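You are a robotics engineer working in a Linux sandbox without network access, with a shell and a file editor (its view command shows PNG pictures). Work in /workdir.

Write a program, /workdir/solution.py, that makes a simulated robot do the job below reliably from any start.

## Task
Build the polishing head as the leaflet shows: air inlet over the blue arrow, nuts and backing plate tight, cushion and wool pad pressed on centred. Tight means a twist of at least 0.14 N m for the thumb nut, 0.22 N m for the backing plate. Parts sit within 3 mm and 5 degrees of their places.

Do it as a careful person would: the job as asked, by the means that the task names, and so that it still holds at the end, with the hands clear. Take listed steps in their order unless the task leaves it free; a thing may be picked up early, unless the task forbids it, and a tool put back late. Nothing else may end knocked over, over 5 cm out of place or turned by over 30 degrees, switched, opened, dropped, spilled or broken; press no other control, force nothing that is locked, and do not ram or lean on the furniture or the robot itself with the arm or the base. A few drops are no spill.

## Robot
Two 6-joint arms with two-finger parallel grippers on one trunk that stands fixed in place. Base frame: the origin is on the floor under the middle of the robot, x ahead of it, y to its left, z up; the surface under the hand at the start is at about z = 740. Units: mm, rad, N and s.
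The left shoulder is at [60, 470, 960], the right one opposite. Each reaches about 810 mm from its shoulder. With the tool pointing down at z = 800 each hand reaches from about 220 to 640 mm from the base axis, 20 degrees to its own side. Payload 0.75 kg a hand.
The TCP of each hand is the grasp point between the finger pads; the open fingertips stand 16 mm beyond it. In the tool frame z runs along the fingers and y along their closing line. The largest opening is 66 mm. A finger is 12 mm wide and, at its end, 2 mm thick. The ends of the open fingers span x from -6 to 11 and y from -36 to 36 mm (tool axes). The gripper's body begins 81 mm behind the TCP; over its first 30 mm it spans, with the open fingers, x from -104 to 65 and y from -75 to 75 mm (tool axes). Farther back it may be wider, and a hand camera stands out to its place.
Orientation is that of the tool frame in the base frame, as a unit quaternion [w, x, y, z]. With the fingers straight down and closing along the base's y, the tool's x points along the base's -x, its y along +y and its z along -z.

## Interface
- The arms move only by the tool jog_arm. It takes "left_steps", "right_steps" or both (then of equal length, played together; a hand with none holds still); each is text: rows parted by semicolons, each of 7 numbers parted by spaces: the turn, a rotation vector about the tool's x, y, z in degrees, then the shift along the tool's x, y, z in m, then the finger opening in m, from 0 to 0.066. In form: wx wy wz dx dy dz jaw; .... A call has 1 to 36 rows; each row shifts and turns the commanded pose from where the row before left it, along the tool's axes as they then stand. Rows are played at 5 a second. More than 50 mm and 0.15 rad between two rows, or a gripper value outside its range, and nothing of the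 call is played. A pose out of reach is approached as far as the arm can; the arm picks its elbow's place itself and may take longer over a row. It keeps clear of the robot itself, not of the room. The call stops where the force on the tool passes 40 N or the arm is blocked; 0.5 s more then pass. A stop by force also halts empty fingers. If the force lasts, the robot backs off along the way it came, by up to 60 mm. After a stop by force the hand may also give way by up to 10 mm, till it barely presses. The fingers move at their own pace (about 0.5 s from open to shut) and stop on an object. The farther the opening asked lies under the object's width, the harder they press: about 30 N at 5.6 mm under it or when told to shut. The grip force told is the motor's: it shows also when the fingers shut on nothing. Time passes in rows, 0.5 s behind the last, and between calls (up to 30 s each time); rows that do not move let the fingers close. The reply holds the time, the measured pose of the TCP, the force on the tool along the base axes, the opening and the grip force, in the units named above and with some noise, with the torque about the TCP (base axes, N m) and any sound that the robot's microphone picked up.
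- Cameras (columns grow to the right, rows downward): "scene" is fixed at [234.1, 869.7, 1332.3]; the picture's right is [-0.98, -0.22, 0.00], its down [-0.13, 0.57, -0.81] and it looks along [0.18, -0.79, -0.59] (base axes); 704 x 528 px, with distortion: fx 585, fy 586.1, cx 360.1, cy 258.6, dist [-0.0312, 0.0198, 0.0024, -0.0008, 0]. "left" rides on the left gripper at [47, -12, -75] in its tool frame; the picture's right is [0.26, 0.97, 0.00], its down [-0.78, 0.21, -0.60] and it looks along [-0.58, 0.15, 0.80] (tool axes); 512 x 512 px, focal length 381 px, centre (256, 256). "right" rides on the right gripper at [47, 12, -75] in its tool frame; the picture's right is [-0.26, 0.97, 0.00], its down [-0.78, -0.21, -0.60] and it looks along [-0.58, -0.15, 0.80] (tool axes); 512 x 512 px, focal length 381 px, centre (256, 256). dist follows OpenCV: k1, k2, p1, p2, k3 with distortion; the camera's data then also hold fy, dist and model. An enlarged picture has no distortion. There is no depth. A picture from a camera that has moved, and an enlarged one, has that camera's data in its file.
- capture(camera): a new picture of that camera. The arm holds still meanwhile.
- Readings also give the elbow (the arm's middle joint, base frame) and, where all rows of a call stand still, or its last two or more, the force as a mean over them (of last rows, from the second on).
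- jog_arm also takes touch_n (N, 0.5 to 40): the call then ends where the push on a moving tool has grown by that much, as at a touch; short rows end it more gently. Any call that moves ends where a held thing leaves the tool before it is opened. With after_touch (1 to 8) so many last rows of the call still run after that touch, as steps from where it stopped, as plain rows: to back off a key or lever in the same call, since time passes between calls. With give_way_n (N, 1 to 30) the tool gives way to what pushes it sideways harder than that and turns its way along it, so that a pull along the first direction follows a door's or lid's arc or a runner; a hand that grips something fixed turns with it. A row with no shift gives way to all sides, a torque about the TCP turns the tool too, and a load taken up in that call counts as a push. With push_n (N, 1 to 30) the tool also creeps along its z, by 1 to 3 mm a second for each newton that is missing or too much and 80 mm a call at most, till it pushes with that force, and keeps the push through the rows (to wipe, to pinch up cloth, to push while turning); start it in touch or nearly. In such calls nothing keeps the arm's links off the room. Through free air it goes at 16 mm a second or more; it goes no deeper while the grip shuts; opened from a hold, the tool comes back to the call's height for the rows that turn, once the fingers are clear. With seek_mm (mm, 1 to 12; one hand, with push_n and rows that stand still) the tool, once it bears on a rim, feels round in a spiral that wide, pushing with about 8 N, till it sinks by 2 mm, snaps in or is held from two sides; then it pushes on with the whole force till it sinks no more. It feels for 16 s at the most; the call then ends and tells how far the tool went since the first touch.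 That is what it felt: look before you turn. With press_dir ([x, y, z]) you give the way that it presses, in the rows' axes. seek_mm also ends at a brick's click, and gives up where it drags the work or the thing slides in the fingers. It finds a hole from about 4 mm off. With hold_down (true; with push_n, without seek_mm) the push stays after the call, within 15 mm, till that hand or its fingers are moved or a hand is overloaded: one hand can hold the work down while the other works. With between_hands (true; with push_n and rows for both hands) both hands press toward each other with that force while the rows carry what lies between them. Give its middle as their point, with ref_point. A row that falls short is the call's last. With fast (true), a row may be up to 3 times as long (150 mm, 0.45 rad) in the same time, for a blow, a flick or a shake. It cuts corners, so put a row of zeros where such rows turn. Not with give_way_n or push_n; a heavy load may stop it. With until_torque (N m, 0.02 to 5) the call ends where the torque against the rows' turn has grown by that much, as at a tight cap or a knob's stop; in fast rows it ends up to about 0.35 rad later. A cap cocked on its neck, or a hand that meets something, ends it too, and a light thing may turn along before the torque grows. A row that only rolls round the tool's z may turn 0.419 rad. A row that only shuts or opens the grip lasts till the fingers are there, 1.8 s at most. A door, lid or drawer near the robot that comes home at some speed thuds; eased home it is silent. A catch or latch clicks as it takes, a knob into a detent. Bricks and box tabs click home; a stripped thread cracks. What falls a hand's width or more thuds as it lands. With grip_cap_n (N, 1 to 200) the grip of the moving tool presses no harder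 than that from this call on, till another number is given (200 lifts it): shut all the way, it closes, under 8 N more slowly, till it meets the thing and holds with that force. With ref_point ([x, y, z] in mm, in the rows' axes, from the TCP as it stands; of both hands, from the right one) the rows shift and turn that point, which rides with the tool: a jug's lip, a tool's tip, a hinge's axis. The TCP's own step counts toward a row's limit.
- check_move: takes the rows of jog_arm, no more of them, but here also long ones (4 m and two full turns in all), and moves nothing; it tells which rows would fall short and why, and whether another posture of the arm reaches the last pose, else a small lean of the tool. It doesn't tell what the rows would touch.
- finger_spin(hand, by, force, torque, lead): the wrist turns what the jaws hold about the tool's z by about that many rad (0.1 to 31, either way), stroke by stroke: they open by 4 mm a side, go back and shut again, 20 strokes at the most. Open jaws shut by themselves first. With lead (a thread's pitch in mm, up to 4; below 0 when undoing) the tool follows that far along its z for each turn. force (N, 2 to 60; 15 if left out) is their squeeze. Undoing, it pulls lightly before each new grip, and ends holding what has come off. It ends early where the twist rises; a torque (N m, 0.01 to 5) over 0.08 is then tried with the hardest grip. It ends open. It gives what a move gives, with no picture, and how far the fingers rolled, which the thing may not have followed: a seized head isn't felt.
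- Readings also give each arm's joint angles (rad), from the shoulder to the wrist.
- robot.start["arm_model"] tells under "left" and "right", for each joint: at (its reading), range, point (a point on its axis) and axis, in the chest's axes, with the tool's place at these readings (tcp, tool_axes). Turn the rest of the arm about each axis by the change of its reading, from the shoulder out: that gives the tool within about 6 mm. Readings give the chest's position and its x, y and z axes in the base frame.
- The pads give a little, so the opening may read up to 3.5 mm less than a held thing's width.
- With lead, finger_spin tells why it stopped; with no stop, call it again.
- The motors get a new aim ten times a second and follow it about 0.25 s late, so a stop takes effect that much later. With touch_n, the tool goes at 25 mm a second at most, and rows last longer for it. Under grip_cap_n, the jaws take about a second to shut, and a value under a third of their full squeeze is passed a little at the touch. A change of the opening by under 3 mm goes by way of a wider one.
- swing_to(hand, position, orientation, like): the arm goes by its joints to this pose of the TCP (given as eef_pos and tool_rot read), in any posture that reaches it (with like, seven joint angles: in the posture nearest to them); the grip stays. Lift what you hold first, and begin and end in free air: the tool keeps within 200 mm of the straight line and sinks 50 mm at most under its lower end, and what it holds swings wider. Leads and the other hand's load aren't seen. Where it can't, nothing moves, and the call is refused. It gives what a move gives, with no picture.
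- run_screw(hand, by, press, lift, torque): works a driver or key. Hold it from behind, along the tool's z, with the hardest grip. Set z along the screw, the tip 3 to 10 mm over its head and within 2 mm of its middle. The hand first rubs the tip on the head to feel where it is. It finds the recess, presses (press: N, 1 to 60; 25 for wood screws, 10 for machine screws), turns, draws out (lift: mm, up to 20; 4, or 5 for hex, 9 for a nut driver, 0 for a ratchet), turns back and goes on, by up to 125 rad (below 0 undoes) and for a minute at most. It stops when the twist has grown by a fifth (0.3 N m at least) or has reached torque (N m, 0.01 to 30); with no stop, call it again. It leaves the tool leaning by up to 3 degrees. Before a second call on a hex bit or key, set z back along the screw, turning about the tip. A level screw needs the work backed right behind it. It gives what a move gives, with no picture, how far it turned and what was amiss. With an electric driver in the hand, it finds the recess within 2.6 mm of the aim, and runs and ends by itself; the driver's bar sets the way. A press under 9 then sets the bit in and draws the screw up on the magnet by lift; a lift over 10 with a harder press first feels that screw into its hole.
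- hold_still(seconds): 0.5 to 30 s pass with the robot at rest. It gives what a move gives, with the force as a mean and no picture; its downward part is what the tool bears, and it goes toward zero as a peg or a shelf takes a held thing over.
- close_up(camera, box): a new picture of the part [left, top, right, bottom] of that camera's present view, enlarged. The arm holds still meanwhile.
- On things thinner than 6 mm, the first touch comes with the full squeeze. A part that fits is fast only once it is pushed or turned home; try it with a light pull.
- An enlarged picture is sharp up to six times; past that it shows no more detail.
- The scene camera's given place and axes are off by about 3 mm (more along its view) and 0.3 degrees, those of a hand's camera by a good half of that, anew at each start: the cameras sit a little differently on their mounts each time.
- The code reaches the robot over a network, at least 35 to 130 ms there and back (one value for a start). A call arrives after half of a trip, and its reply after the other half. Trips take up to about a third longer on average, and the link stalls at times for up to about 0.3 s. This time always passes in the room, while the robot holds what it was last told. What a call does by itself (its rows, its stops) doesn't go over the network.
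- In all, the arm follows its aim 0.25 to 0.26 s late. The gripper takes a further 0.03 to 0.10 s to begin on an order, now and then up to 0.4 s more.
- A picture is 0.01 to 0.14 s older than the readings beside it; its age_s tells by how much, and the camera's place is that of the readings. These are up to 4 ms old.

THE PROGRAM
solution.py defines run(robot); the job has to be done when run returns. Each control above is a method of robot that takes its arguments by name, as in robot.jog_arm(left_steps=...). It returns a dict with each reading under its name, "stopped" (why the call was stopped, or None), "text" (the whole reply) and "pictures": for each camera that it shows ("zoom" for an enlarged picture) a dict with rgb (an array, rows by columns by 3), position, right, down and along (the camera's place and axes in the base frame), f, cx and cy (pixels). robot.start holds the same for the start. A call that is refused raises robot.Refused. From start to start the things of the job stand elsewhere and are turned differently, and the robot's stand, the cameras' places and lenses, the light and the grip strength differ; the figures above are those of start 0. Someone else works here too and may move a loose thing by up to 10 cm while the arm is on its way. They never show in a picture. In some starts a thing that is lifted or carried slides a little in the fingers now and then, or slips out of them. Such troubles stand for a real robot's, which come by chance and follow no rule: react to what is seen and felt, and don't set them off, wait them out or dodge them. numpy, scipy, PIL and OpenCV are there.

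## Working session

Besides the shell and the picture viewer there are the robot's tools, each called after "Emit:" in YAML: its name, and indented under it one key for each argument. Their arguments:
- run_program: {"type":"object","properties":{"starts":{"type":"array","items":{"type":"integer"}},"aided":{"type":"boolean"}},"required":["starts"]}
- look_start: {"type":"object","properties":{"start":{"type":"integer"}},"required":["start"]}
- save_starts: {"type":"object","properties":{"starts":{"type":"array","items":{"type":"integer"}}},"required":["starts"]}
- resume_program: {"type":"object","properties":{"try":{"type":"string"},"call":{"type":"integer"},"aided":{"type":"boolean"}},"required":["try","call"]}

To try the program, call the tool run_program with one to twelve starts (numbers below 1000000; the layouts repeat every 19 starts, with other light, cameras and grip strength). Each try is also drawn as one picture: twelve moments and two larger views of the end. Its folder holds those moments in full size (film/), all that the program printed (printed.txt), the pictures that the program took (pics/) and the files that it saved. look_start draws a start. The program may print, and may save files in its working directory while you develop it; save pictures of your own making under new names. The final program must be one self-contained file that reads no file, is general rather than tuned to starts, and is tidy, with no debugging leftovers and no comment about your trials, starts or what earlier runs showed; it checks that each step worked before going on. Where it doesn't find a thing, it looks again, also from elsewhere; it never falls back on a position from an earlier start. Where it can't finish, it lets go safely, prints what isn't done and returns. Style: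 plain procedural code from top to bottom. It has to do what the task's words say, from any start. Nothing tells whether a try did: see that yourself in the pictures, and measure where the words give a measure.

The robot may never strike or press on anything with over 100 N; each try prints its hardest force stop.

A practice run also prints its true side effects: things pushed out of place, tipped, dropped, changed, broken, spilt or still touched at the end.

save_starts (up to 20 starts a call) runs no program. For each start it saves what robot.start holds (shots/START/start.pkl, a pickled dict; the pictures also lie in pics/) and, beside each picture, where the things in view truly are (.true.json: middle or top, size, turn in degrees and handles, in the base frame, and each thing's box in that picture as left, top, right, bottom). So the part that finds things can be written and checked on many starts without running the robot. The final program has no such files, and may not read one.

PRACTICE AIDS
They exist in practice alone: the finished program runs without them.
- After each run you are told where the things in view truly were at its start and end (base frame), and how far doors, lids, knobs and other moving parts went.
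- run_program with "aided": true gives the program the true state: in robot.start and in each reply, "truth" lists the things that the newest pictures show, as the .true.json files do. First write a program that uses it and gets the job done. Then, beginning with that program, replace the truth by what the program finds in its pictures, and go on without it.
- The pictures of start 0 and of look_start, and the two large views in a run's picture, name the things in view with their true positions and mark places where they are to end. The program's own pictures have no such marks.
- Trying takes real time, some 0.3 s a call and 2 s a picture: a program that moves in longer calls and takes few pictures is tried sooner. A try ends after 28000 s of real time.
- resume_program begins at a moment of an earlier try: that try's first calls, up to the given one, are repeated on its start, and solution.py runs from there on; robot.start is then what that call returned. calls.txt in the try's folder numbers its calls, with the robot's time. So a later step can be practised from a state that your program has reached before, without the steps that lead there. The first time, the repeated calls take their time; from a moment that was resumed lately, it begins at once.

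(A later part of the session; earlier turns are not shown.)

```bash
cd /workdir/dev; cat geo.py head0.py shapes.py fit.py models.py
```

```text
import numpy as np
import cv2
from scipy.spatial.transform import Rotation

UP = np.array([0.0, 0.0, 1.0])
TABLE = 740.0

# ---------------------------------------------------------------- geometry

def pose(R=np.eye(3), p=(0, 0, 0)):
    T = np.eye(4)
    T[:3, :3], T[:3, 3] = R, p
    return T


def rot(v):
    return Rotation.from_rotvec(v).as_matrix()


def rotvec(R):
    return Rotation.from_matrix(R[:3, :3]).as_rotvec()


def rot_z(deg):
    return rot([0, 0, np.radians(deg)])


def shift(x, y, z):
    return pose(p=(x, y, z))


def raised(T, height):
    return shift(0, 0, height) @ T


def inv(T):
    return pose(T[:3, :3].T, -T[:3, :3].T @ T[:3, 3])


def apply(T, P):
    return np.asarray(P, float) @ T[:3, :3].T + T[:3, 3]


def twist(d):
    """Pose from a shift (mm) and a rotation vector (degrees)."""
    return pose(rot(np.radians(d[3:])), d[:3])


def untwist(T):
    return np.r_[T[:3, 3], np.degrees(rotvec(T))]


def norm(v):
    return float(np.linalg.norm(v))


def unit(v):
    return np.asarray(v, float) / np.linalg.norm(v, axis=-1, keepdims=True)


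def wrap(deg, period=360):
    return (deg + period / 2) % period - period / 2


def heading(v):
    return float(np.degrees(np.arctan2(v[1], v[0])))


def upright(T, height):
    """The pose T set level, at this height."""
    return pose(rot_z(heading(T[:3, 0])), [*T[:2, 3], height])


def tilt_of(T):
    return float(np.degrees(np.arccos(min(T[2, 2], 1))))
from scipy.optimize import least_squares
from scipy.spatial import ConvexHull
import pickle
np.set_printoptions(precision=2,suppress=True,linewidth=200)

# ---------------------------------------------------------------- shapes
# A shape holds sample points on its edges, round walls and rolled rims (whose
# outlines depend on the view) and convex solids that hide what lies behind them.

def new_shape():
    return {'points': [], 'tangents': [], 'walls': [], 'rolls': [], 'solids': []}


def add_line(shape, a, b, n):
    a, b = np.array(a, float), np.array(b, float)
    shape['points'].append(a + np.outer((np.arange(n) + 1.0) / (n + 1), b - a))
    shape['tangents'].append(np.tile(unit(b - a), (n, 1)))


def add_outline(shape, corners, z, n):
    for a, b in zip(corners, np.roll(corners, -1, axis=0)):
        add_line(shape, [*a, z], [*b, z], n)


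def add_circle(shape, r, z, n, T=np.eye(4), span=(0, 360)):
    a = np.radians(span[0] + (span[1] - span[0]) * (np.arange(n) + 0.5) / n)
    shape['points'].append(apply(T, np.c_[r * np.cos(a), r * np.sin(a), z + 0 * a]))
    shape['tangents'].append(np.c_[-np.sin(a), np.cos(a), 0 * a] @ T[:3, :3].T)


def add_solid(shape, corners):
    shape['solids'].append(np.unique(ConvexHull(corners).equations.round(6), axis=0))


def add_prism(shape, corners, z0, z1):
    add_solid(shape, [[*c, z] for c in corners for z in (z0, z1)])


def ring(r, n=24):
    a = np.arange(n) * 2 * np.pi / n
    return r * np.c_[np.cos(a), np.sin(a)]


def add_round(shape, r, z0, z1, n, T=np.eye(4)):
    """A cylinder; n points are sampled on each side of its outline."""
    add_solid(shape, apply(T, [[*c, z] for c in ring(r) for z in (z0, z1)]))
    shape['walls'].append((T, r, z0, z1, n))


def box(x0, x1, y0, y1):
    return np.array([[x0, y0], [x1, y0], [x1, y1], [x0, y1]], float)


def add_square(shape, half, straight, z, n):
    """The straight parts of a square with rounded corners."""
    for k in range(4):
        R = rot_z(90 * k)
        add_line(shape, R @ [half, -straight, z], R @ [half, straight, z], n)


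def rounded(corners, r):
    return np.concatenate([c + ring(r, 12) for c in corners])


def moved_shape(shape, T):
    return {'points': [apply(T, P) for P in shape['points']], 'tangents': [D @ T[:3, :3].T for D in shape['tangents']],
            'walls': [(T @ A, *sizes) for A, *sizes in shape['walls']], 'rolls': shape['rolls'],
            'solids': [planes @ inv(T) for planes in shape['solids']]}

# ---------------------------------------------------------------- edge fitting
# All poses here are in the camera's frame (x right, y down, z along the view).
# A group is a list of (shape, pose in the group).

def pixels(pic, P):
    z = np.maximum(P[..., 2:], 1.0)
    return P[..., :2] / z * pic['f'] + [pic['cx'] - 0.5, pic['cy'] - 0.5]


def hidden(P, solids, margin):
    """Which of the points P lie behind one of the (shape, pose) pairs."""
    out = np.zeros(len(P), bool)
    for shape, T in solids:
        back = inv(T)
        eye, rays = back[:3, 3], P @ back[:3, :3].T
        for planes in shape['solids']:
            start = planes[:, :3] @ eye + planes[:, 3] - margin
            rate = rays @ planes[:, :3].T
            t = -start / np.where(np.abs(rate) < 1e-9, 1e-9, rate)
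            enter = np.where(rate < 0, t, 0).max(axis=1)
            leave = np.where(rate >= 0, t, 1).min(axis=1)
            out |= np.maximum(enter, 0) < np.minimum(leave, 1)
    return out


def edge_samples(group, T):
    """Points and tangents of all edges and outlines, in the group's frame."""
    points, tangents = [], []
    for shape, A in group:
        for P, D in zip(shape['points'], shape['tangents']):
            points.append(apply(A, P))
            tangents.append(D @ A[:3, :3].T)
        for B, r, z0, z1, n in shape['walls']:
            eye = inv(T @ A @ B)[:3, 3]
            spread = np.arccos(min(r / max(norm(eye[:2]), 1e-6), 1))
            z = z0 + (z1 - z0) * (np.arange(n) + 1.0) / (n + 1)
            for a in np.arctan2(eye[1], eye[0]) + np.array([-spread, spread]):
                points.append(apply(A @ B, np.c_[r * np.cos(a) + 0 * z, r * np.sin(a) + 0 * z, z]))
                tangents.append(np.tile((A @ B)[:3, 2], (n, 1)))
        for r, z, thickness in shape['rolls']:
            out = np.c_[ring(1, 96), np.zeros(96)]
            rays = r * out + z * UP - inv(T @ A)[:3, 3]
            normals = unit((rays * out).sum(axis=1, keepdims=True) * UP - rays[:, 2:] * out)
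            points.append(apply(A, r * out + z * UP + thickness / 2 * normals))
            tangents.append(unit(np.cross(normals, rays)) @ A[:3, :3].T)
    return np.concatenate(points), np.concatenate(tangents)


def in_view(pic, group, T, P, blockers):
    Q = apply(T, P)
    u = pixels(pic, Q)
    h, w = pic['rgb'].shape[:2]
    ok = (Q[:, 2] > 10) & (u > 4).all(axis=1) & (u < [w - 5, h - 5]).all(axis=1)
    ok[ok] = ~hidden(Q[ok], [(s, T @ A) for s, A in group], -0.15)
    ok[ok] = ~hidden(Q[ok], blockers, 0.7)
    return ok


def image_normals(pic, T, P, D):
    u = pixels(pic, apply(T, P))
    t = unit(pixels(pic, apply(T, P + 0.1 * D)) - u + 1e-9)
    return u, np.c_[-t[:, 1], t[:, 0]]


def features(pic):
    """Brightness and two colour channels, scaled so that dark edges count too."""
    if 'features' not in pic:
        rgb = cv2.GaussianBlur(pic['rgb'].astype(np.float32), (0, 0), 0.7)
        r, g, b = cv2.split(np.sqrt(rgb + 6))
        pic['features'] = cv2.merge([(r + g + b) / 3, 1.2 * (r - g), 1.2 * (g - b)])
    return pic['features']


def is_wool(group):
    return bool(group[0][0]['rolls'])


def smooth_wool(pic, T):
    """Make the picture's features show only the outline of the wool that is expected at T."""
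    rgb = cv2.GaussianBlur(pic['rgb'].astype(np.float32), (0, 0), 1.5) + 3
    tint = np.log(rgb[..., [0, 2]] / rgb[..., 1:2])
    u = pixels(pic, apply(T, [[*c, 16] for r in (4, 8, 12, 16) for c in ring(r)]))
    own = np.median(cv2.remap(tint, u[None].astype(np.float32), None, cv2.INTER_NEAREST,
                              borderMode=cv2.BORDER_REPLICATE)[0], axis=0)
    wool = (np.linalg.norm((tint - own) / [0.075, 0.11], axis=2) < 1).astype(np.float32)
    blur = max(1.0, 0.9 * pic['f'] / T[2, 3])
    wool = (cv2.GaussianBlur(wool, (0, 0), blur) > 0.5).astype(np.float32)
    pic['features'] = cv2.merge([6 * cv2.GaussianBlur(wool, (0, 0), 2)] * 3)


def edge_response(pic, u, n, reach):
    """Edge strength along each normal, in steps of half a pixel."""
    s = np.arange(-2 * reach - 2, 2 * reach + 3) * 0.5
    strip = 0
    for side in (-1.5, 0, 1.5):
        at = (u + side * np.c_[n[:, 1], -n[:, 0]])[:, None] + s[None, :, None] * n[:, None]
        strip = strip + cv2.remap(features(pic), at.astype(np.float32), None, cv2.INTER_LINEAR,
                                  borderMode=cv2.BORDER_REPLICATE) / 3
    return s[1:-1], np.linalg.norm(strip[:, 2:] - strip[:, :-2], axis=2)


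def match_edges(pic, u, n, reach):
    """Offset to the likeliest edge along each normal, and a weight from 0 to 1."""
    s, g = edge_response(pic, u, n, int(np.ceil(reach)))
    mid = g[:, 1:-1]
    peak = (mid >= g[:, :-2]) & (mid > g[:, 2:])
    worth = peak * mid / (mid + 0.5) * np.exp(-(s[1:-1] / reach) ** 2 * 1.5)
    k, i = worth.argmax(axis=1), np.arange(len(u))
    a, b, c = g[i, k], g[i, k + 1], g[i, k + 2]
    offset = s[k + 1] + 0.25 * np.clip((a - c) / np.minimum(a - 2 * b + c, -1e-6), -1, 1)
    return offset, peak[i, k] * np.clip((b - 0.07) / 0.25, 0, 1)


def search_shift(pic, u, n, reach):
    """The shift of all samples in the picture that meets the most edges."""
    cell = max(1.0, reach / 18)
    if pic.get('cell') != cell:
        soft = cv2.GaussianBlur(features(pic), (0, 0), 0.7 * cell)
        gx, gy = cv2.Sobel(soft, -1, 1, 0) / 8 * cell, cv2.Sobel(soft, -1, 0, 1) / 8 * cell
        along = np.array([np.linalg.norm(gx * np.cos(a) + gy * np.sin(a), axis=2)
                          for a in np.arange(12, dtype=np.float32) * np.float32(np.pi / 12)])
        along = np.maximum(along - 0.7 * np.roll(along, 6, axis=0), 0)
        pic['cell'], pic['oriented'] = cell, along / (along + 0.3)
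    steps = np.arange(-reach, reach + 0.01, cell)
    shifts = np.stack(np.meshgrid(steps, steps), -1).reshape(-1, 2)
    h, w = pic['rgb'].shape[:2]
    at = np.rint(u[None] + shifts[:, None]).astype(int)
    bins = np.rint(np.arctan2(n[:, 1], n[:, 0]) / (np.pi / 12)).astype(int) % 12
    score = pic['oriented'][bins, at[..., 1].clip(0, h - 1), at[..., 0].clip(0, w - 1)].mean(axis=1)
    score *= 1 - 0.08 * (shifts ** 2).sum(axis=1) / reach ** 2
    return shifts[score.argmax()], score.max()


def coarse_pose(pic, group, T, blockers, reach, trials):
    """Best of the trial twists of T, each slid across the view by up to reach mm."""
    found = []
    for d in trials:
        A = T @ twist(np.array(d, float))
        P, D = edge_samples(group, A)
        ok = np.flatnonzero(in_view(pic, group, A, P, blockers))
        if len(ok) >= 12:
            ok = ok[::len(ok) // 300 + 1]
            scale = apply(A, P[ok])[:, 2].mean() / pic['f']
            reach_px = max(3, int(reach * pic['f'] / max(norm(T[:3, 3]), 60)))
            move, score = search_shift(pic, *image_normals(pic, A, P[ok], D[ok]), reach_px)
            found.append((score, shift(*(move * scale), 0) @ A))
    return [A for _, A in sorted(found, key=lambda f: -f[0])]


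def refine_pose(pic, group, T, prior, sigma, blockers):
    """Pull the group's edges onto those in the picture, held back by the prior."""
    zoom = max(1.0, pic['f'] / max(norm(T[:3, 3]), 60) / (1.5 if is_wool(group) else 4))
    result = {'pose': T, 'score': 0.0, 'count': 0, 'info': np.diag(1 / sigma ** 2)}
    for reach in np.array([6, 6, 4, 4, 3, 3, 2, 2, 2]) * zoom:
        P, D = edge_samples(group, T)
        ok = in_view(pic, group, T, P, blockers)
        if ok.sum() < 12:
            break
        P, D = P[ok], D[ok]
        u, n = image_normals(pic, T, P, D)
        offset, weight = match_edges(pic, u, n, reach)
        J = np.stack([((pixels(pic, apply(T @ twist(d), P)) - u) * n).sum(axis=1) / 0.01
                      for d in np.eye(6) * 0.01], axis=1)
        away, step = untwist(inv(prior) @ T), np.zeros(6)
        for _ in range(4):
            w = weight / (1 + ((offset - J @ step) / (reach / 4)) ** 2) / (reach * 0.7) ** 2
            info = J.T @ (w[:, None] * J) + np.diag(1 / sigma ** 2)
            step = np.linalg.solve(info, J.T @ (w * offset) - away / sigma ** 2)
        T = T @ twist(step)
        close = np.exp(-((offset - J @ step) / zoom) ** 2)
        result = {'pose': T, 'score': float((weight * close).mean()), 'count': len(P), 'info': info}
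    return result


def fit_pose(pic, group, prior, sigma, blockers=(), reach=6, trials=((0,) * 6,), keep=2):
    """Pose of the group in the picture, with the share of its edges that were met."""
    sigma = np.array(sigma, float)
    if is_wool(group):
        smooth_wool(pic, prior @ group[0][1])
    starts = coarse_pose(pic, group, prior, blockers, reach, trials)[:keep] if reach else []
    fits = [refine_pose(pic, group, T, prior, sigma, blockers) for T in starts + [prior]]
    return max(fits, key=lambda f: f['score'] * min(1, f['count'] / 40))

# ---------------------------------------------------------------- the things
# Each has its origin under its axis, with z up. The flange's x points away from
# the arrow, the motor's along the inlet and the clamp's to a hole.

STUDS = ring(40, 3)
FLANGE_TOP, STUD_TOP = 17.3, 87.0


def flange_shape():
    s = new_shape()
    add_prism(s, rounded(box(-47, 47, -47, 47), 5), 4, 16.7)
    add_square(s, 51.5, 46, FLANGE_TOP, 16)
    add_square(s, 52.1, 46, 16.7, 16)
    add_square(s, 20.6, 17, FLANGE_TOP, 8)
    add_outline(s, [[-48.6, 0], [-33.1, -7.8], [-33.1, 7.8]], FLANGE_TOP, 8)
    add_prism(s, box(-64.6, 64.6, -64.6, 64.6), 0, 4)
    add_square(s, 64.6, 64.6, 4, 14)
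    add_square(s, 64.6, 64.6, 0, 14)
    for k in range(4):
        R = rot_z(90 * k)
        for y0, y1 in ((19, 44.1), (-44.1, -19)):
            block = box(53.2, 64, y0, y1) @ R[:2, :2].T
            add_prism(s, block, 4, 13.4)
            add_outline(s, block, 13.4, 4)
            add_outline(s, block, 4, 3)
            add_circle(s, 2.9, 13.5, 8, pose(p=R @ [58.3, (y0 + y1) / 2, 0]))
    for stud in STUDS:
        add_round(s, 2.9, FLANGE_TOP, STUD_TOP - 1, 12, shift(*stud, 0))
        add_circle(s, 2.9, STUD_TOP - 1, 8, shift(*stud, 0))
    return s


def motor_shape():
    s = new_shape()
    add_prism(s, rounded(box(-15.9, 15.9, -15.9, 15.9), 3), 0, 6.1)
    add_square(s, 18.9, 15, 0.3, 8)
    add_square(s, 18.6, 15, 6.1, 12)
    add_round(s, 22.45, 6.1, 57.7, 20)
    add_circle(s, 22.45, 57.7, 48)
    add_round(s, 11.5, 57.7, 76.5, 8)
    add_circle(s, 11.5, 57.7, 24)
    add_circle(s, 11.5, 76.5, 32)
    add_round(s, 3.95, 77.5, 96.2, 8)
    add_circle(s, 3, 97, 12)
    inlet = pose(rot([0, np.pi / 2, 0]), [0, 0, 29.9])
    add_round(s, 7.1, 21, 28, 3, inlet)
    add_circle(s, 7.1, 28, 16, inlet)
    add_round(s, 5.95, 28, 39.85, 8, inlet)
    add_circle(s, 5.95, 39.85, 20, inlet)
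    return s


def clamp_shape():
    s = new_shape()
    add_prism(s, rounded(STUDS, 10.15), 0, 6)
    for k in range(3):
        R = rot_z(120 * k)
        corner = pose(R) @ shift(40, 0, 0)
        for z, r in ((0, 10.55), (6, 9.95)):
            add_line(s, R @ [-20 - r, -34.6, z], R @ [-20 - r, 34.6, z], 22)
            add_circle(s, r - 0.15, z, 8, corner, (-60, 60))
        add_circle(s, 3.65, 6, 12, corner)
    add_round(s, 16.75, 6, 18.9, 4)
    add_circle(s, 16.75, 6, 32)
    add_circle(s, 16.45, 18.9, 40)
    add_circle(s, 11.85, 18.9, 32)
    return s


def turned_shape(walls, circles):
    """A round thing, from walls (r, from z, to z, samples) and circles (r, z, samples)."""
    s = new_shape()
    for wall in walls:
        add_round(s, *wall)
    for circle in circles:
        add_circle(s, *circle)
    return s


def section_shape(section):
    """A round thing, from the corners (r, z) of its section."""
    s = turned_shape([], [(r, z, int(12 + 2 * r)) for r, z in section])
    for (r0, z0), (r1, z1) in zip(section, section[1:]):
        if r0 == r1:
            add_round(s, r0, z0, z1, int((z1 - z0) / 2) + 2)
        elif z0 != z1:
            add_solid(s, [[*c, z] for r, z in ((r0, z0), (r1, z1)) for c in ring(r)])
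    return s


def pad_shape():
    s = new_shape()
    s['rolls'].append((21.1, 9, 15))
    add_solid(s, [[*c, z] for r, z in ((22, 2), (26.5, 4.5), (26.5, 13.5), (22, 16)) for c in ring(r)])
    return s


def finger_edges(jaw):
    """The edges of the fingers that the hand's camera sees well."""
    s = new_shape()
    for side in (1, -1):
        y = jaw / 2 - 0.15
        far, near = [-1.45, side * y, 16], [8.9, side * y, 16]
        far_root, near_root = [-18.35, side * (y + 4.56), -32], [22.35, side * (y + 4.56), -32]
        add_line(s, far, near, 12)
        add_line(s, far, far_root, 24)
        add_line(s, near, near_root, 24)
        add_line(s, near, [8.9, side * (y + 1.5), 16], 4)
        add_solid(s, [[x, y + side * out, z] for out, corners in ((0, (far, near, far_root, near_root)),
                      (1.5, (far, near)), (23, (far_root, near_root))) for x, y, z in corners])
    return s


def hand_corners(jaw):
    """The corners of the convex pieces of a hand: two fingers, rail, two cameras and wrist."""
    sections = ((16, -1.5, 9, -0.2, 1.5), (-34, -20, 26.5, 4.3, 24.5), (-52, -28, 32, 6, 28), (-72, -22, 22, 6, 28))
    fingers = [[[x, side * (jaw / 2 + y), z] for z, *sides in sections for x, y in box(*sides)] for side in (1, -1)]
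    blocks = ((-97, -72, -30, 18, -77, 77), (-96, -70, 20, 68, -25, 25),
              (-148, -100, -106, -38, -45, 45), (-235, -97, -40, 35, -35, 35))
    return fingers + [[[x, y, z] for z in (z0, z1) for x, y in box(*sides)] for z0, z1, *sides in blocks]


def bulk(pieces):
    s = new_shape()
    for corners in pieces:
        add_solid(s, corners)
    return s


SHAPES = {
    'flange': flange_shape(),
    'motor': motor_shape(),
    'clamp': clamp_shape(),
    'nut': turned_shape([(9.9, 4, 13.3, 10)], [(9.2, 14, 40), (9.9, 4, 40), (3.3, 14, 20)]),
    'guard': turned_shape([(29, 5, 17, 5)], [(29, 17, 64), (26.4, 17, 64), (29, 5, 64)]),
    'plate': turned_shape([(25.7, 18.8, 29.3, 6), (10.5, 0, 18.8, 6)], [(24.6, 30, 72), (25.7, 18.8, 72), (10.5, 0, 24)]),
    'cushion': turned_shape([(26, 1.1, 11.45, 6)], [(25.45, 12, 72), (26, 1.1, 72)]),
    'pad': pad_shape(),
}
```

```bash
cd /workdir/dev; cat arm.py plan.py
```

```text
# ---------------------------------------------------------------- arm model
# Poses are true ones in the base frame unless they are called "read".
# The error terms are: 6 joint offsets (degrees), a twist of the tool,
# 3 sags under the arm's weight, and a shift of the shoulder.

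ERROR_MEAN = np.r_[np.zeros(12), 0.7, 0.55, 0.15, np.zeros(3)]
ERROR_SIGMA = np.r_[[2.5] * 6, [1.0] * 3, [0.3] * 3, 0.3, 0.3, 0.1, 1.5, 1.5, 1.5]
JOINTS = [0, 1, 3, 4, 5, 6]
HANDS = ('left', 'right')
TIP = np.array([3.7, 0, 16])  # between the ends of the fingers, in the tool frame
WRIST = np.array([0, 0, -200])
world = {}
arms = {}


def forward(hand, q):
    """Tool pose by the arm model, with each joint's point and axis."""
    arm, T, joints = arms[hand], shift(*world['chest']), []
    for point, axis, angle in zip(arm['points'], arm['axes'], q - arm['at']):
        joints.append((apply(T, point), T[:3, :3] @ axis))
        R = cv2.Rodrigues(axis * angle)[0]
        T = T @ pose(R, point - R @ point)
    return T @ arm['tool'], np.array(joints)


def jacobian(T, joints):
    return np.c_[np.cross(joints[:, 1], T[:3, 3] - joints[:, 0]), joints[:, 1]].T


def inverse(hand, goal, q):
    for _ in range(30):
        T, joints = forward(hand, q)
        miss = np.r_[goal[:3, 3] - T[:3, 3], 200 * rotvec(goal[:3, :3] @ T[:3, :3].T)]
        if norm(miss) < 0.01:
            break
        J = jacobian(T, joints) * np.c_[[1, 1, 1, 200, 200, 200]]
        step = np.linalg.solve(J.T @ J + 4 * np.eye(6), J.T @ miss)
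        q = q + step * min(1, 0.3 / np.abs(step).max())
        q[2] = max(q[2], arms[hand]['straight'] + 0.05)
    return q


def joint_errors(T, joints, error):
    levers = (np.cross(apply(T, [-12, 0, -110]) - joints[:, 0], -UP) * joints[:, 1]).sum(axis=1)
    return np.radians(error[:6] + np.r_[0, error[12:15] / [500, 300, 30], 0, 0] * levers)


def true_from_read(hand, read, q, error):
    T, joints = forward(hand, q)
    bent = forward(hand, q + joint_errors(T, joints, error))[0]
    return shift(*error[15:]) @ bent @ inv(T) @ read @ twist(error[6:12])


def joints_for(hand, goal, q):
    """The joint readings at which the tool truly is at goal."""
    error = arms[hand]['error']
    q = inverse(hand, shift(*-error[15:]) @ goal @ inv(twist(error[6:12])), q)
    return q - joint_errors(*forward(hand, q), error)


def reading(name, hand):
    return world['reply'][hand + '_' + name]


def read_pose(hand):
    w, x, y, z = reading('tool_rot', hand)
    return pose(Rotation.from_quat([x, y, z, w]).as_matrix(), reading('eef_pos', hand))


def read_joints(hand):
    return inverse(hand, read_pose(hand), np.array(reading('joint angles', hand))[JOINTS])


def tool_pose(hand):
    return true_from_read(hand, read_pose(hand), read_joints(hand), arms[hand]['error'])


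def camera_pose(hand):
    return tool_pose(hand) @ arms[hand]['eye']


def picture_pose(pic):
    U, _, V = np.linalg.svd(np.c_[pic['right'], pic['down'], pic['along']])
    return pose(U @ V, pic['position'])


def set_up(robot):
    world.update(robot=robot, reply=robot.start, lenses=robot.start['pictures'], heard='',
                 chest=np.array(robot.start['chest position']))
    for hand, side in zip(HANDS, (1, -1)):
        model = robot.start['arm_model'][hand]
        points, at = np.array(model['point'])[JOINTS], np.array(model['at'])[JOINTS]
        U, _, V = np.linalg.svd(np.array(model['tool_axes']).T)
        bend = np.arccos(unit(points[2] - points[1]) @ unit(points[4] - points[2]))
        arm = arms[hand] = {
            'points': points, 'axes': unit(np.array(model['axis'])[JOINTS]), 'at': at,
            'tool': pose(U @ V, model['tcp']), 'straight': at[2] - bend, 'side': side,
            'limits': np.array(model['range'])[JOINTS].T + [[0.05], [-0.05]],
            'shoulder': points[1] + world['chest'], 'error': ERROR_MEAN.copy(), 'views': [],
            'jaw': 66.0, 'friction': np.zeros(6), 'bias': np.zeros(6)}
        arm['eye'] = inv(read_pose(hand)) @ picture_pose(robot.start['pictures'][hand])
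        start_afresh(hand)


def start_afresh(hand):
    """Take the arm's present pose as its aim."""
    q = read_joints(hand)
    arms[hand].update(aim=q, want=q, commanded=forward(hand, q)[0], goal=tool_pose(hand),
                      trim=np.zeros(6), way=np.zeros(6), drag=np.zeros(6))


def tool_at(p, azimuth, tilt):
    """Tool pose with its tip at p and level fingers that lean by tilt towards the azimuth."""
    return pose(rot_z(azimuth) @ rot([0, np.pi - np.radians(tilt), 0]), p) @ shift(*-TIP)


def outward(hand, p):
    return heading(np.asarray(p)[:2] - arms[hand]['shoulder'][:2])


def stretch(hand, T):
    return norm(apply(T, WRIST) - arms[hand]['shoulder'])


def within_reach(hand, T, most=590):
    """The pose T, drawn in towards the shoulder if the arm would be too straight."""
    out = apply(T, WRIST) - arms[hand]['shoulder']
    excess = norm(out[:2]) - np.sqrt(most ** 2 - out[2] ** 2)
    return shift(*-max(excess, 0) * unit(out[:2]), 0) @ T


# ---------------------------------------------------------------- moving
# The joints trail their aim by their friction, so the aim leads the wanted angle
# by that much; what error is left is trimmed out from the readings.

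class Trouble(Exception):
    """A step did not work."""


def call(name, **arguments):
    try:
        reply = getattr(world['robot'], name)(**arguments)
    except world['robot'].Refused as refusal:
        start_afresh(world['working'])
        raise Trouble('%s was refused: %s' % (name, refusal))
    if 'left_eef_pos' in reply:
        world['reply'] = reply
    world['heard'] += ''.join(line for line in reply['text'].split('\n') if 'heard' in line)
    return reply


def reset_aim(hand):
    """Command the present pose outright, so that the robot counts later rows from the same pose as this program."""
    arm = arms[hand]
    start_afresh(hand)
    q = np.clip(aim_for(hand, arm['want']), *arm['limits'])
    T = forward(hand, q)[0]
    call('swing_to', hand=hand, position=T[:3, 3].tolist(), like=np.insert(q, 2, 0).tolist(),
         orientation=np.roll(Rotation.from_matrix(T[:3, :3]).as_quat(), 1).tolist())
    arm.update(aim=q, commanded=T)


def send(hand, aims, jaw=None, **options):
    """Send the motors' aim through these joint angles; a new opening of the fingers comes first."""
    arm, rows = arms[hand], []
    if jaw is not None and jaw != arm['jaw']:
        arm['jaw'], aims = jaw, [arm['aim']] + aims
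    for q in np.clip(aims, *arm['limits']):
        whole = untwist(inv(forward(hand, arm['aim'])[0]) @ forward(hand, q)[0])
        parts = int(max(norm(whole[:3]) / 42, norm(whole[3:]) / 7.5)) + 1
        for q in np.linspace(arm['aim'], q, parts + 1)[1:]:
            step = inv(arm['commanded']) @ forward(hand, q)[0]
            turn, stride = rotvec(step).round(4), step[:3, 3].round(1)  # rows are played to this fineness
            rows.append(' '.join('%.6f' % v for v in (*np.degrees(turn), *stride / 1000, arm['jaw'] / 1000)))
            arm.update(aim=q, commanded=arm['commanded'] @ pose(rot(turn), stride))
    for first in range(0, len(rows), 36):
        reply = call('jog_arm', **{hand + '_steps': ';'.join(rows[first:first + 36])}, **options)
        if reply['stopped']:
            start_afresh(hand)
            raise Trouble('the %s arm was stopped: %s' % (hand, reply['stopped']))
        if 'out of reach' in reply['text']:
            reset_aim(hand)
            raise Trouble('a pose was out of the %s arm\'s reach' % hand)


def shoulder_load(hand, q):
    """How the shoulder's friction and its sag grow as the arm reaches out."""
    lever = norm(forward(hand, q)[0][:2, 3] - arms[hand]['shoulder'][:2]) / 550
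    return np.array([1, min(1.15, 0.25 + 0.8 * lever), 1, 1, 1, 1]), np.array([0, -0.018 * lever, 0, 0, 0, 0])


def aim_for(hand, q):
    arm = arms[hand]
    scale, sag = shoulder_load(hand, q)
    return q + sag + arm['bias'] + arm['trim'] + (0.72 * arm['way'] + 0.28 * arm['drag']) * arm['friction'] * scale


def note_turning(arm, dq):
    """Most of a joint's friction changes sides at once, the rest as it goes on."""
    arm['way'] = np.where(np.abs(dq) > 0.0006, np.sign(dq), arm['way'])
    arm['drag'] = np.sign(dq) + (arm['drag'] - np.sign(dq)) * np.exp(-np.abs(dq) / 0.01)


def follow(hand, poses, jaw=None, **options):
    arm, aims = arms[hand], []
    for T in poses:
        q = joints_for(hand, within_reach(hand, T, 597), arm['want'])
        note_turning(arm, q - arm['want'])
        arm.update(want=q, goal=T)
        aims.append(aim_for(hand, q))
    send(hand, aims, jaw, **options)


def between(A, B, step):
    turn = rotvec(B[:3, :3] @ A[:3, :3].T)
    n = int(max(norm(B[:3, 3] - A[:3, 3]) / step, norm(turn) / min(0.11, step / 150))) + 1
    return [pose(rot(turn * k / n) @ A[:3, :3], A[:3, 3] + (B[:3, 3] - A[:3, 3]) * k / n)
            for k in range(1, n + 1)]


def move(hand, goal, jaw=None, step=20, **options):
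    """A straight move that slows down at its end."""
    poses = [arms[hand]['goal']] + between(arms[hand]['goal'], goal, step)
    return follow(hand, poses[1:-1] + between(poses[-2], goal, step / 3), jaw, **options)


def lean_of(hand, T):
    """The tip's place, the tool's azimuth from the outward direction, and its lean."""
    tip, azimuth = apply(T, TIP), heading(T[:3, 1]) - 90
    return tip, wrap(azimuth - outward(hand, tip)), np.degrees(np.arctan2(-T[2, 0], -T[2, 2]))


def way_across(hand, start, goal, pace):
    """Tool poses from start to goal, with the tip on a straight line and the wrist turning the way that it can."""
    (a, turn_a, tilt_a), (b, turn_b, tilt_b) = lean_of(hand, start), lean_of(hand, goal)
    n = int(max(norm((b - a)[:2]) / 35, abs(turn_b - turn_a) / 6, abs(tilt_b - tilt_a) / 4) / pace) + 2
    return [tool_at(tip, outward(hand, tip) + turn, tilt) for tip, turn, tilt
            in zip(np.linspace(a, b, n), np.linspace(turn_a, turn_b, n), np.linspace(tilt_a, tilt_b, n))]


def go_by(hand, way, goal, jaw=None, pace=1.0):
    """Go through the poses of the way and then to the goal, slowing down at the end."""
    poses = [arms[hand]['goal']]
    for T in way:
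        poses += between(poses[-1], within_reach(hand, T), (22 if len(poses) == 1 else 50) * pace)
    poses += between(poses[-1], goal, 18 * pace)
    arms[hand]['trim'] = np.zeros(6)
    follow(hand, poses[1:-1] + between(poses[-2], goal, 6), jaw)


def check_aim(hand):
    """Hard twists can turn the robot's commanded pose away from the one kept here; then set it anew."""
    arm = arms[hand]
    off = read_joints(hand) - np.clip(arm['want'] + arm['trim'], *arm['limits'])
    turn = np.degrees(jacobian(*forward(hand, arm['want']))[3:] @ off)
    if abs(turn[2]) > 1.2 or norm(turn) > 3:
        log('HEADING', turn)
        reset_aim(hand)


def travel(hand, goal, height, jaw=None):
    """Go up, across with the tip at least this high, and down to the goal."""
    check_aim(hand)
    ends = [raised(T, max(0, height - apply(T, TIP)[2])) for T in (arms[hand]['goal'], goal)]
    go_by(hand, way_across(hand, *ends, 1.0), goal, jaw)


def miss(hand, point=TIP):
    """Shift of a point of the tool (mm) and turn (degrees) still wanted, in base axes."""
    T, goal = tool_pose(hand), arms[hand]['goal']
    return np.r_[apply(goal, point) - apply(T, point), np.degrees(rotvec(goal[:3, :3] @ T[:3, :3].T))]


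def trim(hand, point, error):
    """Change the aim to take out this error, sparing the joints that stick most."""
    arm = arms[hand]
    T, joints = forward(hand, read_joints(hand))
    scale = np.array([0.15, 0.15, 0.7, 0.35, 0.35, 0.35])
    J = jacobian(T @ shift(*point), joints) * np.c_[[1, 1, 1, 57.3, 57.3, 57.3]] / scale[:, None]
    freedom = np.array([4, 5, 8, 10, 10, 20]) * 1e-3
    for _ in range(2):
        dq = np.linalg.solve(J.T @ J + np.diag(freedom ** -2.0), J.T @ (error / scale))
        stuck = (dq * arm['way'] < 0) & (np.abs(dq) < 0.3 * arm['friction'])
        freedom[stuck] = 1e-6
    note_turning(arm, dq)
    arm['trim'] = np.clip(arm['trim'] + 0.8 * dq, -0.06, 0.06)


def settle(hand, point=TIP, side=0.4, height=1.0, turn=0.8, tries=8):
    """Work the tool onto its goal in free air."""
    for _ in range(tries):
        error = miss(hand, point)
        if norm(error[:2]) < side and abs(error[2]) < height and norm(error[3:]) < turn:
            return True
        trim(hand, point, error)
        send(hand, [aim_for(hand, arms[hand]['want'])] * 2)
    return False


def measure_friction(hand):
    """Swing each joint to and fro a little and see how far it trails."""
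    arm, lags = arms[hand], []
    for way in (-1, 1, -1, 1, -1):
        send(hand, [arm['want'] + way * 0.05 * k for k in (-0.4, 0.1, 0.5, 0.75, 0.9, 1)])
        lags.append(arm['aim'] - read_joints(hand))
    ahead, back = np.mean(lags[1::2], axis=0), np.mean(lags[2::2], axis=0)
    scale, sag = shoulder_load(hand, arm['want'])
    friction = np.maximum(ahead - back, 0) / 2 / scale
    arm.update(friction=np.minimum(friction, [0.006, 0.03, 0.015, 0.003, 0.003, 0.004]),
               bias=(ahead + back) / 2 - sag, trim=np.zeros(6), way=np.ones(6), drag=np.ones(6))
    log('friction', 1000 * friction, 1000 * arm['bias'])
    follow(hand, [arm['goal']] * 2)


def set_jaw(hand, jaw, **options):
    send(hand, [arms[hand]['aim']], jaw, **options)
    return reading('grip_width', hand)

# ---------------------------------------------------------------- planning the grasps
# width: across the grip; wall: the heights between which the fingers can hold it;
# turn: the period of its symmetry; entry: how far over its seat it meets the work;
# solids: upright cylinders (x, y, r, top) that bound it.

KINDS = {
    'motor': dict(width=23.0, wall=(57.7, 76), height=97, turn=360, entry=8,
                  solids=[(0, 0, 23, 58), (0, 0, 12, 78), (0, 0, 4, 96.5), (32, 0, 9, 37)]),
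    'clamp': dict(width=33.5, wall=(6, 19), height=19, turn=120, entry=20,
                  solids=[(0, 0, 31, 6), (0, 0, 17, 19)] + [(*hole * 0.8, 19, 6) for hole in STUDS]),
    'nut': dict(width=19.8, wall=(0, 13), height=14, turn=0, entry=6.3, solids=[(0, 0, 10, 14)]),
    'guard': dict(width=58.0, wall=(0, 17), height=17, turn=0, entry=19.5, solids=[(0, 0, 29, 17)]),
    'plate': dict(width=51.4, wall=(13, 29), height=30, turn=0, entry=11, solids=[(0, 0, 26, 30)]),
    'cushion': dict(width=52.0, wall=(0, 11), height=12, turn=0, entry=2, solids=[(0, 0, 26, 12)]),
    'pad': dict(width=57.5, wall=(0, 13), height=18, turn=0, entry=2, solids=[(0, 0, 29, 18)]),
}
# The parts in the leaflet's order, with where each is set down in the mounting flange's frame.
SEATS = ([('motor', pose(rot_z(180), [0, 0, 11])), ('clamp', shift(0, 0, 68.7))]
         + [('nut', shift(*stud, 80.7)) for stud in STUDS]
         + [('guard', shift(0, 0, 88.7)), ('plate', shift(0, 0, 96.6)),
            ('cushion', shift(0, 0, 121.7)), ('pad', shift(0, 0, 133.7))])
FLANGE_SOLIDS = ([(0, 0, 65, 18)] + [(x, y, 26, 18) for x, y in box(-47, 47, -47, 47)]
                 + [(x, y, 3, STUD_TOP) for x, y in STUDS])
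TILTS = np.array([0, 4, 8, 12, 16, 20, 24, 28, 32, 36, 39, 42, 45, 48, 52, 55])
AZIMUTHS = np.arange(0, 360, 10)
LIFTING_REACH = 580  # how far out a shoulder can raise the motor
# How a part may lie after a fall: its axis's angles from upright, the height on the axis
# at which it is then gripped, and the corners (r, z) of its section.
FALLS = {
    'motor': dict(tilts=(90,), middle=52, section=[(22.45, 6.1), (22.45, 57.7), (11.5, 57.7), (11.5, 76.5),
                                                   (3.95, 76.5), (3.95, 96.5)]),
    'nut': dict(tilts=(90, 180), middle=9, section=[(3.3, 0), (6, 0), (6, 4), (9.9, 4), (9.9, 13.3), (9.2, 14), (3.3, 14)]),
    'guard': dict(tilts=(90, 180), middle=11, section=[(4.4, 0), (24, 0), (29, 5), (29, 17), (26.4, 17)]),
    'plate': dict(tilts=(51, 90, 180), middle=24, section=[(4.3, 0), (11, 0), (11, 16), (25.6, 18.8), (25.6, 29.3), (24.6, 30)]),
    'cushion': dict(tilts=(90, 180), middle=6, section=[(26, 0.5), (26, 11.5)]),
    'pad': dict(tilts=(180,), middle=9, section=[(22, 0), (28.7, 9), (22, 18)]),
}
CLINGING = ('cushion', 'pad')  # these look the same both ways up


def rest_height(name, tilt):
    """How high the grip's middle is when the part rests with its axis at this angle."""
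    r, z = np.transpose(FALLS[name]['section'] + [(0, 0)])
    return (r * abs(np.sin(np.radians(tilt))) - (z - FALLS[name]['middle']) * np.cos(np.radians(tilt))).max()


def add_fallen_kind(name, tilt):
    """A fallen part counts as a kind of its own, with its top towards -x. A swing of the hand between two
    leans stands it up, or lays a nut from its head on its side, or takes a disc far enough to fall upright."""
    middle, section, low = FALLS[name]['middle'], FALLS[name]['section'], rest_height(name, tilt)
    height, radius = low + rest_height(name, 180 - tilt), max(np.hypot(r, z - middle) for r, z in section)
    leans = (28, -23) if tilt < 90 else (48, -42) if tilt == 90 or name == 'nut' else (52, -60)
    KINDS[name, tilt] = dict(width=2 * rest_height(name, 90), wall=(max(low - 15, 0), low + 6), height=height,
                             turn=360 * (tilt < 180), solids=[(0, 0, radius, height)], leans=leans)
    lie = shift(0, 0, low) @ pose(rot([0, -np.radians(tilt), 0])) @ shift(0, 0, -middle)
    SHAPES[name, tilt] = SHAPES[name] if name == 'pad' else moved_shape(section_shape(section), lie)


def opening(kind):
    return min(66, KINDS[kind]['width'] + 16)


def radius_of(part):
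    return max(norm(solid[:2]) + solid[2] for solid in KINDS[part['kind']]['solids'])


def grasp_pose(kind, p, azimuth, tilt, gap=2.2):
    """Tool pose that grips a thing standing at p deeply, with this gap under the fingertips."""
    low, high = KINDS[kind]['wall']
    height = low + gap + 5.2 * np.sin(np.radians(abs(tilt)))
    past = 0.6 * (high - height) * np.tan(np.radians(tilt))
    return tool_at(p + rot_z(azimuth) @ [past, 0, height], azimuth, tilt)


def over_tips(kind):
    """How far a gripped thing stands up between the fingers."""
    return KINDS[kind]['height'] - KINDS[kind]['wall'][0] - 2


def cylinders(things):
    """Upright cylinders (x, y, r, top) round these (pose, solids) pairs."""
    return np.array([[*apply(T, [x, y, 0])[:2], r, T[2, 3] + top] for T, solids in things for x, y, r, top in solids])


def obstacles(without=None):
    others = [part for part in world['parts'] if part is not without and part['pose'] is not None]
    return cylinders([(world['flange'], FLANGE_SOLIDS)] + [(part['pose'], KINDS[part['kind']]['solids']) for part in others])


def in_the_way(part):
    return np.r_[obstacles(part), world['furniture']]


def distance_to(points, solids):
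    """Least distance of each set of points from the cylinders."""
    aside = np.hypot(points[..., :1] - solids[:, 0], points[..., 1:2] - solids[:, 1]) - solids[:, 2]
    return np.maximum(aside, points[..., 2:] - solids[:, 3]).min(axis=(-1, -2), initial=99)


def clearance(poses, jaw, solids):
    """How far the hand stays from the cylinders at each of these tool poses."""
    pieces = hand_corners(jaw)
    R, p = poses[..., :3, :3], poses[..., None, :3, 3]
    points = [np.linspace(*np.reshape(corners, (-1, 4, 3))[:2], 5).reshape(-1, 3) for corners in pieces[:2]]
    points += [np.linspace(c[4:], np.roll(c[4:], 1, axis=0), 2, endpoint=False).reshape(-1, 3) for c in pieces]
    room = distance_to(np.concatenate(points) @ R.swapaxes(-1, -2) + p, solids)
    rims = [[x + dx, y + dy, top] for x, y, r, top in solids if r < 24 and top > p[..., 2].min() - 15
            for dx, dy in ring(r, 6 if r < 5 else 14)]
    if rims:
        rims = (np.array(rims) - p) @ R
        for planes in bulk(pieces)['solids']:
            room = np.minimum(room, (rims @ planes[:, :3].T + planes[:, 3]).max(axis=-1).min(axis=-1))
    return room


def posture_costs(hand, poses, care):
    """What speaks against these tool poses: an arm too straight or too low, a wrist too straight,
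    or a hand too near the robot's stand."""
    wrist, rail = poses @ np.r_[WRIST, 1], poses @ [0, 0, -100, 1]
    out = wrist[..., :3] - arms[hand]['shoulder']
    reach = np.linalg.norm(out, axis=-1)
    slope, fold = np.arcsin(out[..., 2] / reach), np.arccos(np.minimum(reach / 606, 1))
    ahead = (unit(out[..., :2]) * poses[..., :2, 2]).sum(axis=-1)
    bend = ahead * np.sin(slope - fold) - poses[..., 2, 2] * np.cos(slope - fold)
    upper_arm = slope + fold + np.radians(arms[hand]['error'][1])
    near = np.maximum((260 - rail[..., 0]) * (rail[..., 2] < TABLE + 160), (240 - wrist[..., 0]) * (wrist[..., 2] < TABLE + 190))
    return (care * (np.maximum(reach - 555, 0) / 15) ** 2 + (np.maximum(0.55 - bend, 0) / 0.12) ** 2
            + (np.maximum(0.23 - upper_arm, 0) / 0.03) ** 2 + (np.maximum(near, 0) / 10) ** 2
            + 500.0 * ((reach > 593) | (reach < 200) | (upper_arm < 0.15) | (bend < 0.3)))


def grasp_costs(kind, p, solids, jaw, care, margin, gap=2.2, azimuths=AZIMUTHS, tilts=TILTS):
    """What speaks against each grasp (hand, tilt, azimuth) of a thing standing at p."""
    poses = np.array([[grasp_pose(kind, np.zeros(3), 0, tilt, gap)] for tilt in tilts])
    poses = shift(*p) @ np.array([pose(rot_z(azimuth)) for azimuth in azimuths]) @ poses
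    room = clearance(poses, jaw, solids[np.linalg.norm(solids[:, :2] - p[:2], axis=1) - solids[:, 2] < 220])
    cost = 3 * np.maximum(1 - room / margin, 0) ** 2 + 10 * np.clip(1.5 - room, 0, 9)
    cost = cost + care * (np.c_[list(tilts)] / 24) ** 2
    turns = [np.abs(wrap(azimuths - outward(hand, p))) for hand in HANDS]
    return np.array([cost + posture_costs(hand, poses, care) + (turn / 110) ** 2 + 500.0 * (turn > 150)
                     for hand, turn in zip(HANDS, turns)])


def plan_strokes(part):
    """Hand, tilt and the two azimuths between which the fingers can swing round a screwed part."""
    kind, azimuths = part['kind'], np.arange(0, 360, 4)
    costs = grasp_costs(kind, part['pose'][:3, 3], in_the_way(part), KINDS[kind]['width'] + 7, 0.6, 4, 4.5, azimuths)
    worst = np.maximum.accumulate([np.roll(costs, -k, axis=-1) for k in range(51)])[3:]
    total = worst + 400 / azimuths[3:51, None, None, None]
    total[:, HANDS.index(world['working'])] -= 1
    span, hand, tilt, first = np.unravel_index(total.argmin(), total.shape)
    return HANDS[hand], TILTS[tilt], azimuths[first], azimuths[first] + azimuths[3 + span]


def free_spots(part, solids):
    """Places on the table, in front of the robot, where the part may be set down."""
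    spots = [np.array([x, y, world['flange'][2, 3]]) for x in (320, 380, 440) for y in range(-240, 241, 60)]
    return [spot for spot in spots if distance_to(spot[None], solids * [1, 1, 1, 9]) > radius_of(part) + 20]


def gets_shut_in(part, earlier):
    """Whether the earlier parts, once they are mounted, will make this one hard to pick up."""
    kind, solids = part['kind'], in_the_way(part)
    head = cylinders([(world['flange'] @ other['seat'], KINDS[other['kind']]['solids']) for other in earlier])
    now, later = [grasp_costs(kind, part['pose'][:3, 3], around, opening(kind), 0.3, 10).min()
                  for around in (solids, np.r_[solids, head])]
    log('shut in?', kind, now, later)
    return later > now + 2.5


def plan_leg(part, aside=False):
    """The next carry: hand, tilt, azimuth at the pick, turn on the way, and spot (None for the seat)."""
    kind, solids, seat = part['kind'], in_the_way(part), world['flange'] @ part['seat']
    places = [part['pose'][:3, 3]] + free_spots(part, solids)
    costs = np.array([grasp_costs(kind, p, solids, opening(kind), 0.3, 10) for p in places]
                     + [grasp_costs(kind, seat[:3, 3], solids, KINDS[kind]['width'] + 7, 1.0, 6)])
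    n = len(AZIMUTHS)
    legs = np.array([(costs[:-1, None] + np.roll(costs, -turn, axis=-1)).min(axis=(2, 3, 4))
                     for turn in range(n)]).transpose(1, 2, 0) + 3
    legs[:, 0] = np.inf
    if aside:
        legs[0, -1] = np.inf
    wanted = heading(seat[:3, 0]) - heading(part['pose'][:3, 0])
    left = np.full((len(costs), n), np.inf)  # cost still to come, by place and turn made so far
    left[-1] = np.where(np.abs(wrap(AZIMUTHS - wanted, KINDS[kind]['turn'] or 10)) <= 5, 0, np.inf)
    for _ in range(2):
        left[:-1] = np.array([(legs + np.roll(left, -made, axis=1)).min(axis=(1, 2)) for made in range(n)]).T
    to, turn = np.unravel_index((legs[0] + left).argmin(), left.shape)
    both = costs[0] + np.roll(costs[to], -turn, axis=-1)
    hand, tilt, azimuth = np.unravel_index(both.argmin(), both.shape)
    return dict(hand=HANDS[hand], tilt=TILTS[tilt], azimuth=AZIMUTHS[azimuth], turn=AZIMUTHS[turn],
                spot=places[to] if to < len(places) else None, cost=(legs[0] + left).min())


def plan_righting(part):
    """Hand and heading for swinging a fallen part upright where it lies, or else the carry to a better spot."""
    kind, solids, place, plans = part['kind'], in_the_way(part), part['pose'][:3, 3], []
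    azimuths, any_way = heading(part['pose'][:3, 0]) + AZIMUTHS, KINDS[kind]['turn'] == 0
    here = grasp_costs(kind, place, solids, opening(kind), 0.3, 10, azimuths=azimuths)
    here = here + np.where((AZIMUTHS % 180 == 0) | any_way, 0, np.inf)
    for spot in [place] + free_spots(part, solids):
        there, swing = [grasp_costs(kind, spot, solids, opening(kind), 0.3, 10, azimuths=azimuths, tilts=tilts)
                        for tilts in (TILTS, KINDS[kind]['leans'])]
        swing = swing.sum(axis=1) + [[20 * (norm((spot - arms[hand]['shoulder'])[:2]) > LIFTING_REACH)] for hand in HANDS]
        for turn, yaw in enumerate(azimuths):
            if spot is not place:
                both = here + np.roll(there, -turn, axis=-1)
                hand, tilt, azimuth = np.unravel_index(both.argmin(), both.shape)
                plans.append(dict(hand=HANDS[hand], tilt=TILTS[tilt], azimuth=azimuths[azimuth], spot=spot, yaw=yaw,
                                  cost=both.min() + swing[:, turn].min() + 3))
            elif place[2] < TABLE + 15 and (turn == 0 or any_way):
                plans.append(dict(hand=HANDS[swing[:, turn].argmin()], spot=None, yaw=yaw, cost=swing[:, turn].min()))
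    return min(plans, key=lambda plan: plan['cost'])


def plan_carry(part, way):
    """The tool poses of the way, each raised so that the hand and the held part clear what stands there."""
    solids, levels = obstacles(part), TABLE + np.arange(45, 260, 5)
    places = np.array([(T @ part['held'])[:3, 3] for T in way])
    poses = np.array([[raised(T, level - place[2]) for level in levels] for T, place in zip(way, places)])
    under = distance_to((poses @ part['held'])[..., None, :3, 3], solids + [0, 0, radius_of(part) + 10, 0])
    need = levels[((under > 18) & (clearance(poses, KINDS[part['kind']]['width'], solids) > 15)).argmax(axis=1)]
    need[[0, -1]] = np.maximum(need[[0, -1]], places[[0, -1], 2])
    apart = np.abs(np.arange(len(way)) - np.arange(len(way))[:, None])
    heights = (need - 12 * np.maximum(apart - 1, 0)).max(axis=1)
    return [raised(T, height - place[2]) for T, height, place in zip(way, heights, places)]


def plan_drawing_in(hand, part):
    """Shifts that take the held motor to where it can be lifted; none if it is there, or if no way is free."""
    p, solids, shoulder = part['pose'][:3, 3], in_the_way(part), arms[hand]['shoulder']
    if norm((p - shoulder)[:2]) < LIFTING_REACH + 5:
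        return []
    outline = apply(part['pose'], [[x + dx, y + dy, 0] for x, y, r, _ in KINDS[part['kind']]['solids'] for dx, dy in ring(r + 2, 8)])
    best, best_worth = [], 0
    for aside in range(-20, 21, 2):
        end = (shoulder + rot_z(outward(hand, p) + aside) @ [LIFTING_REACH, 0, 0] - p) * [1, 1, 0]
        k = np.linspace(0, 1, int(norm(end) / 5) + 3)[1:, None]
        for bow in (0, 0.4, -0.4, 0.8, -0.8):
            way = k * end + bow * k * (1 - k) * np.cross(UP, end)
            poses = np.array([shift(*step) @ part['pose'] @ inv(part['held']) for step in way[1::2]])
            room = np.minimum(distance_to(outline + way[1::2, None], solids), clearance(poses, KINDS[part['kind']]['width'], solids))
            worth = min(room.min(), 15) + np.minimum(room, 25).mean() - 0.03 * norm(end) * (1 + bow ** 2)
            if room.min() > 3 and worth > best_worth:
                best, best_worth = way, worth
    return best
```

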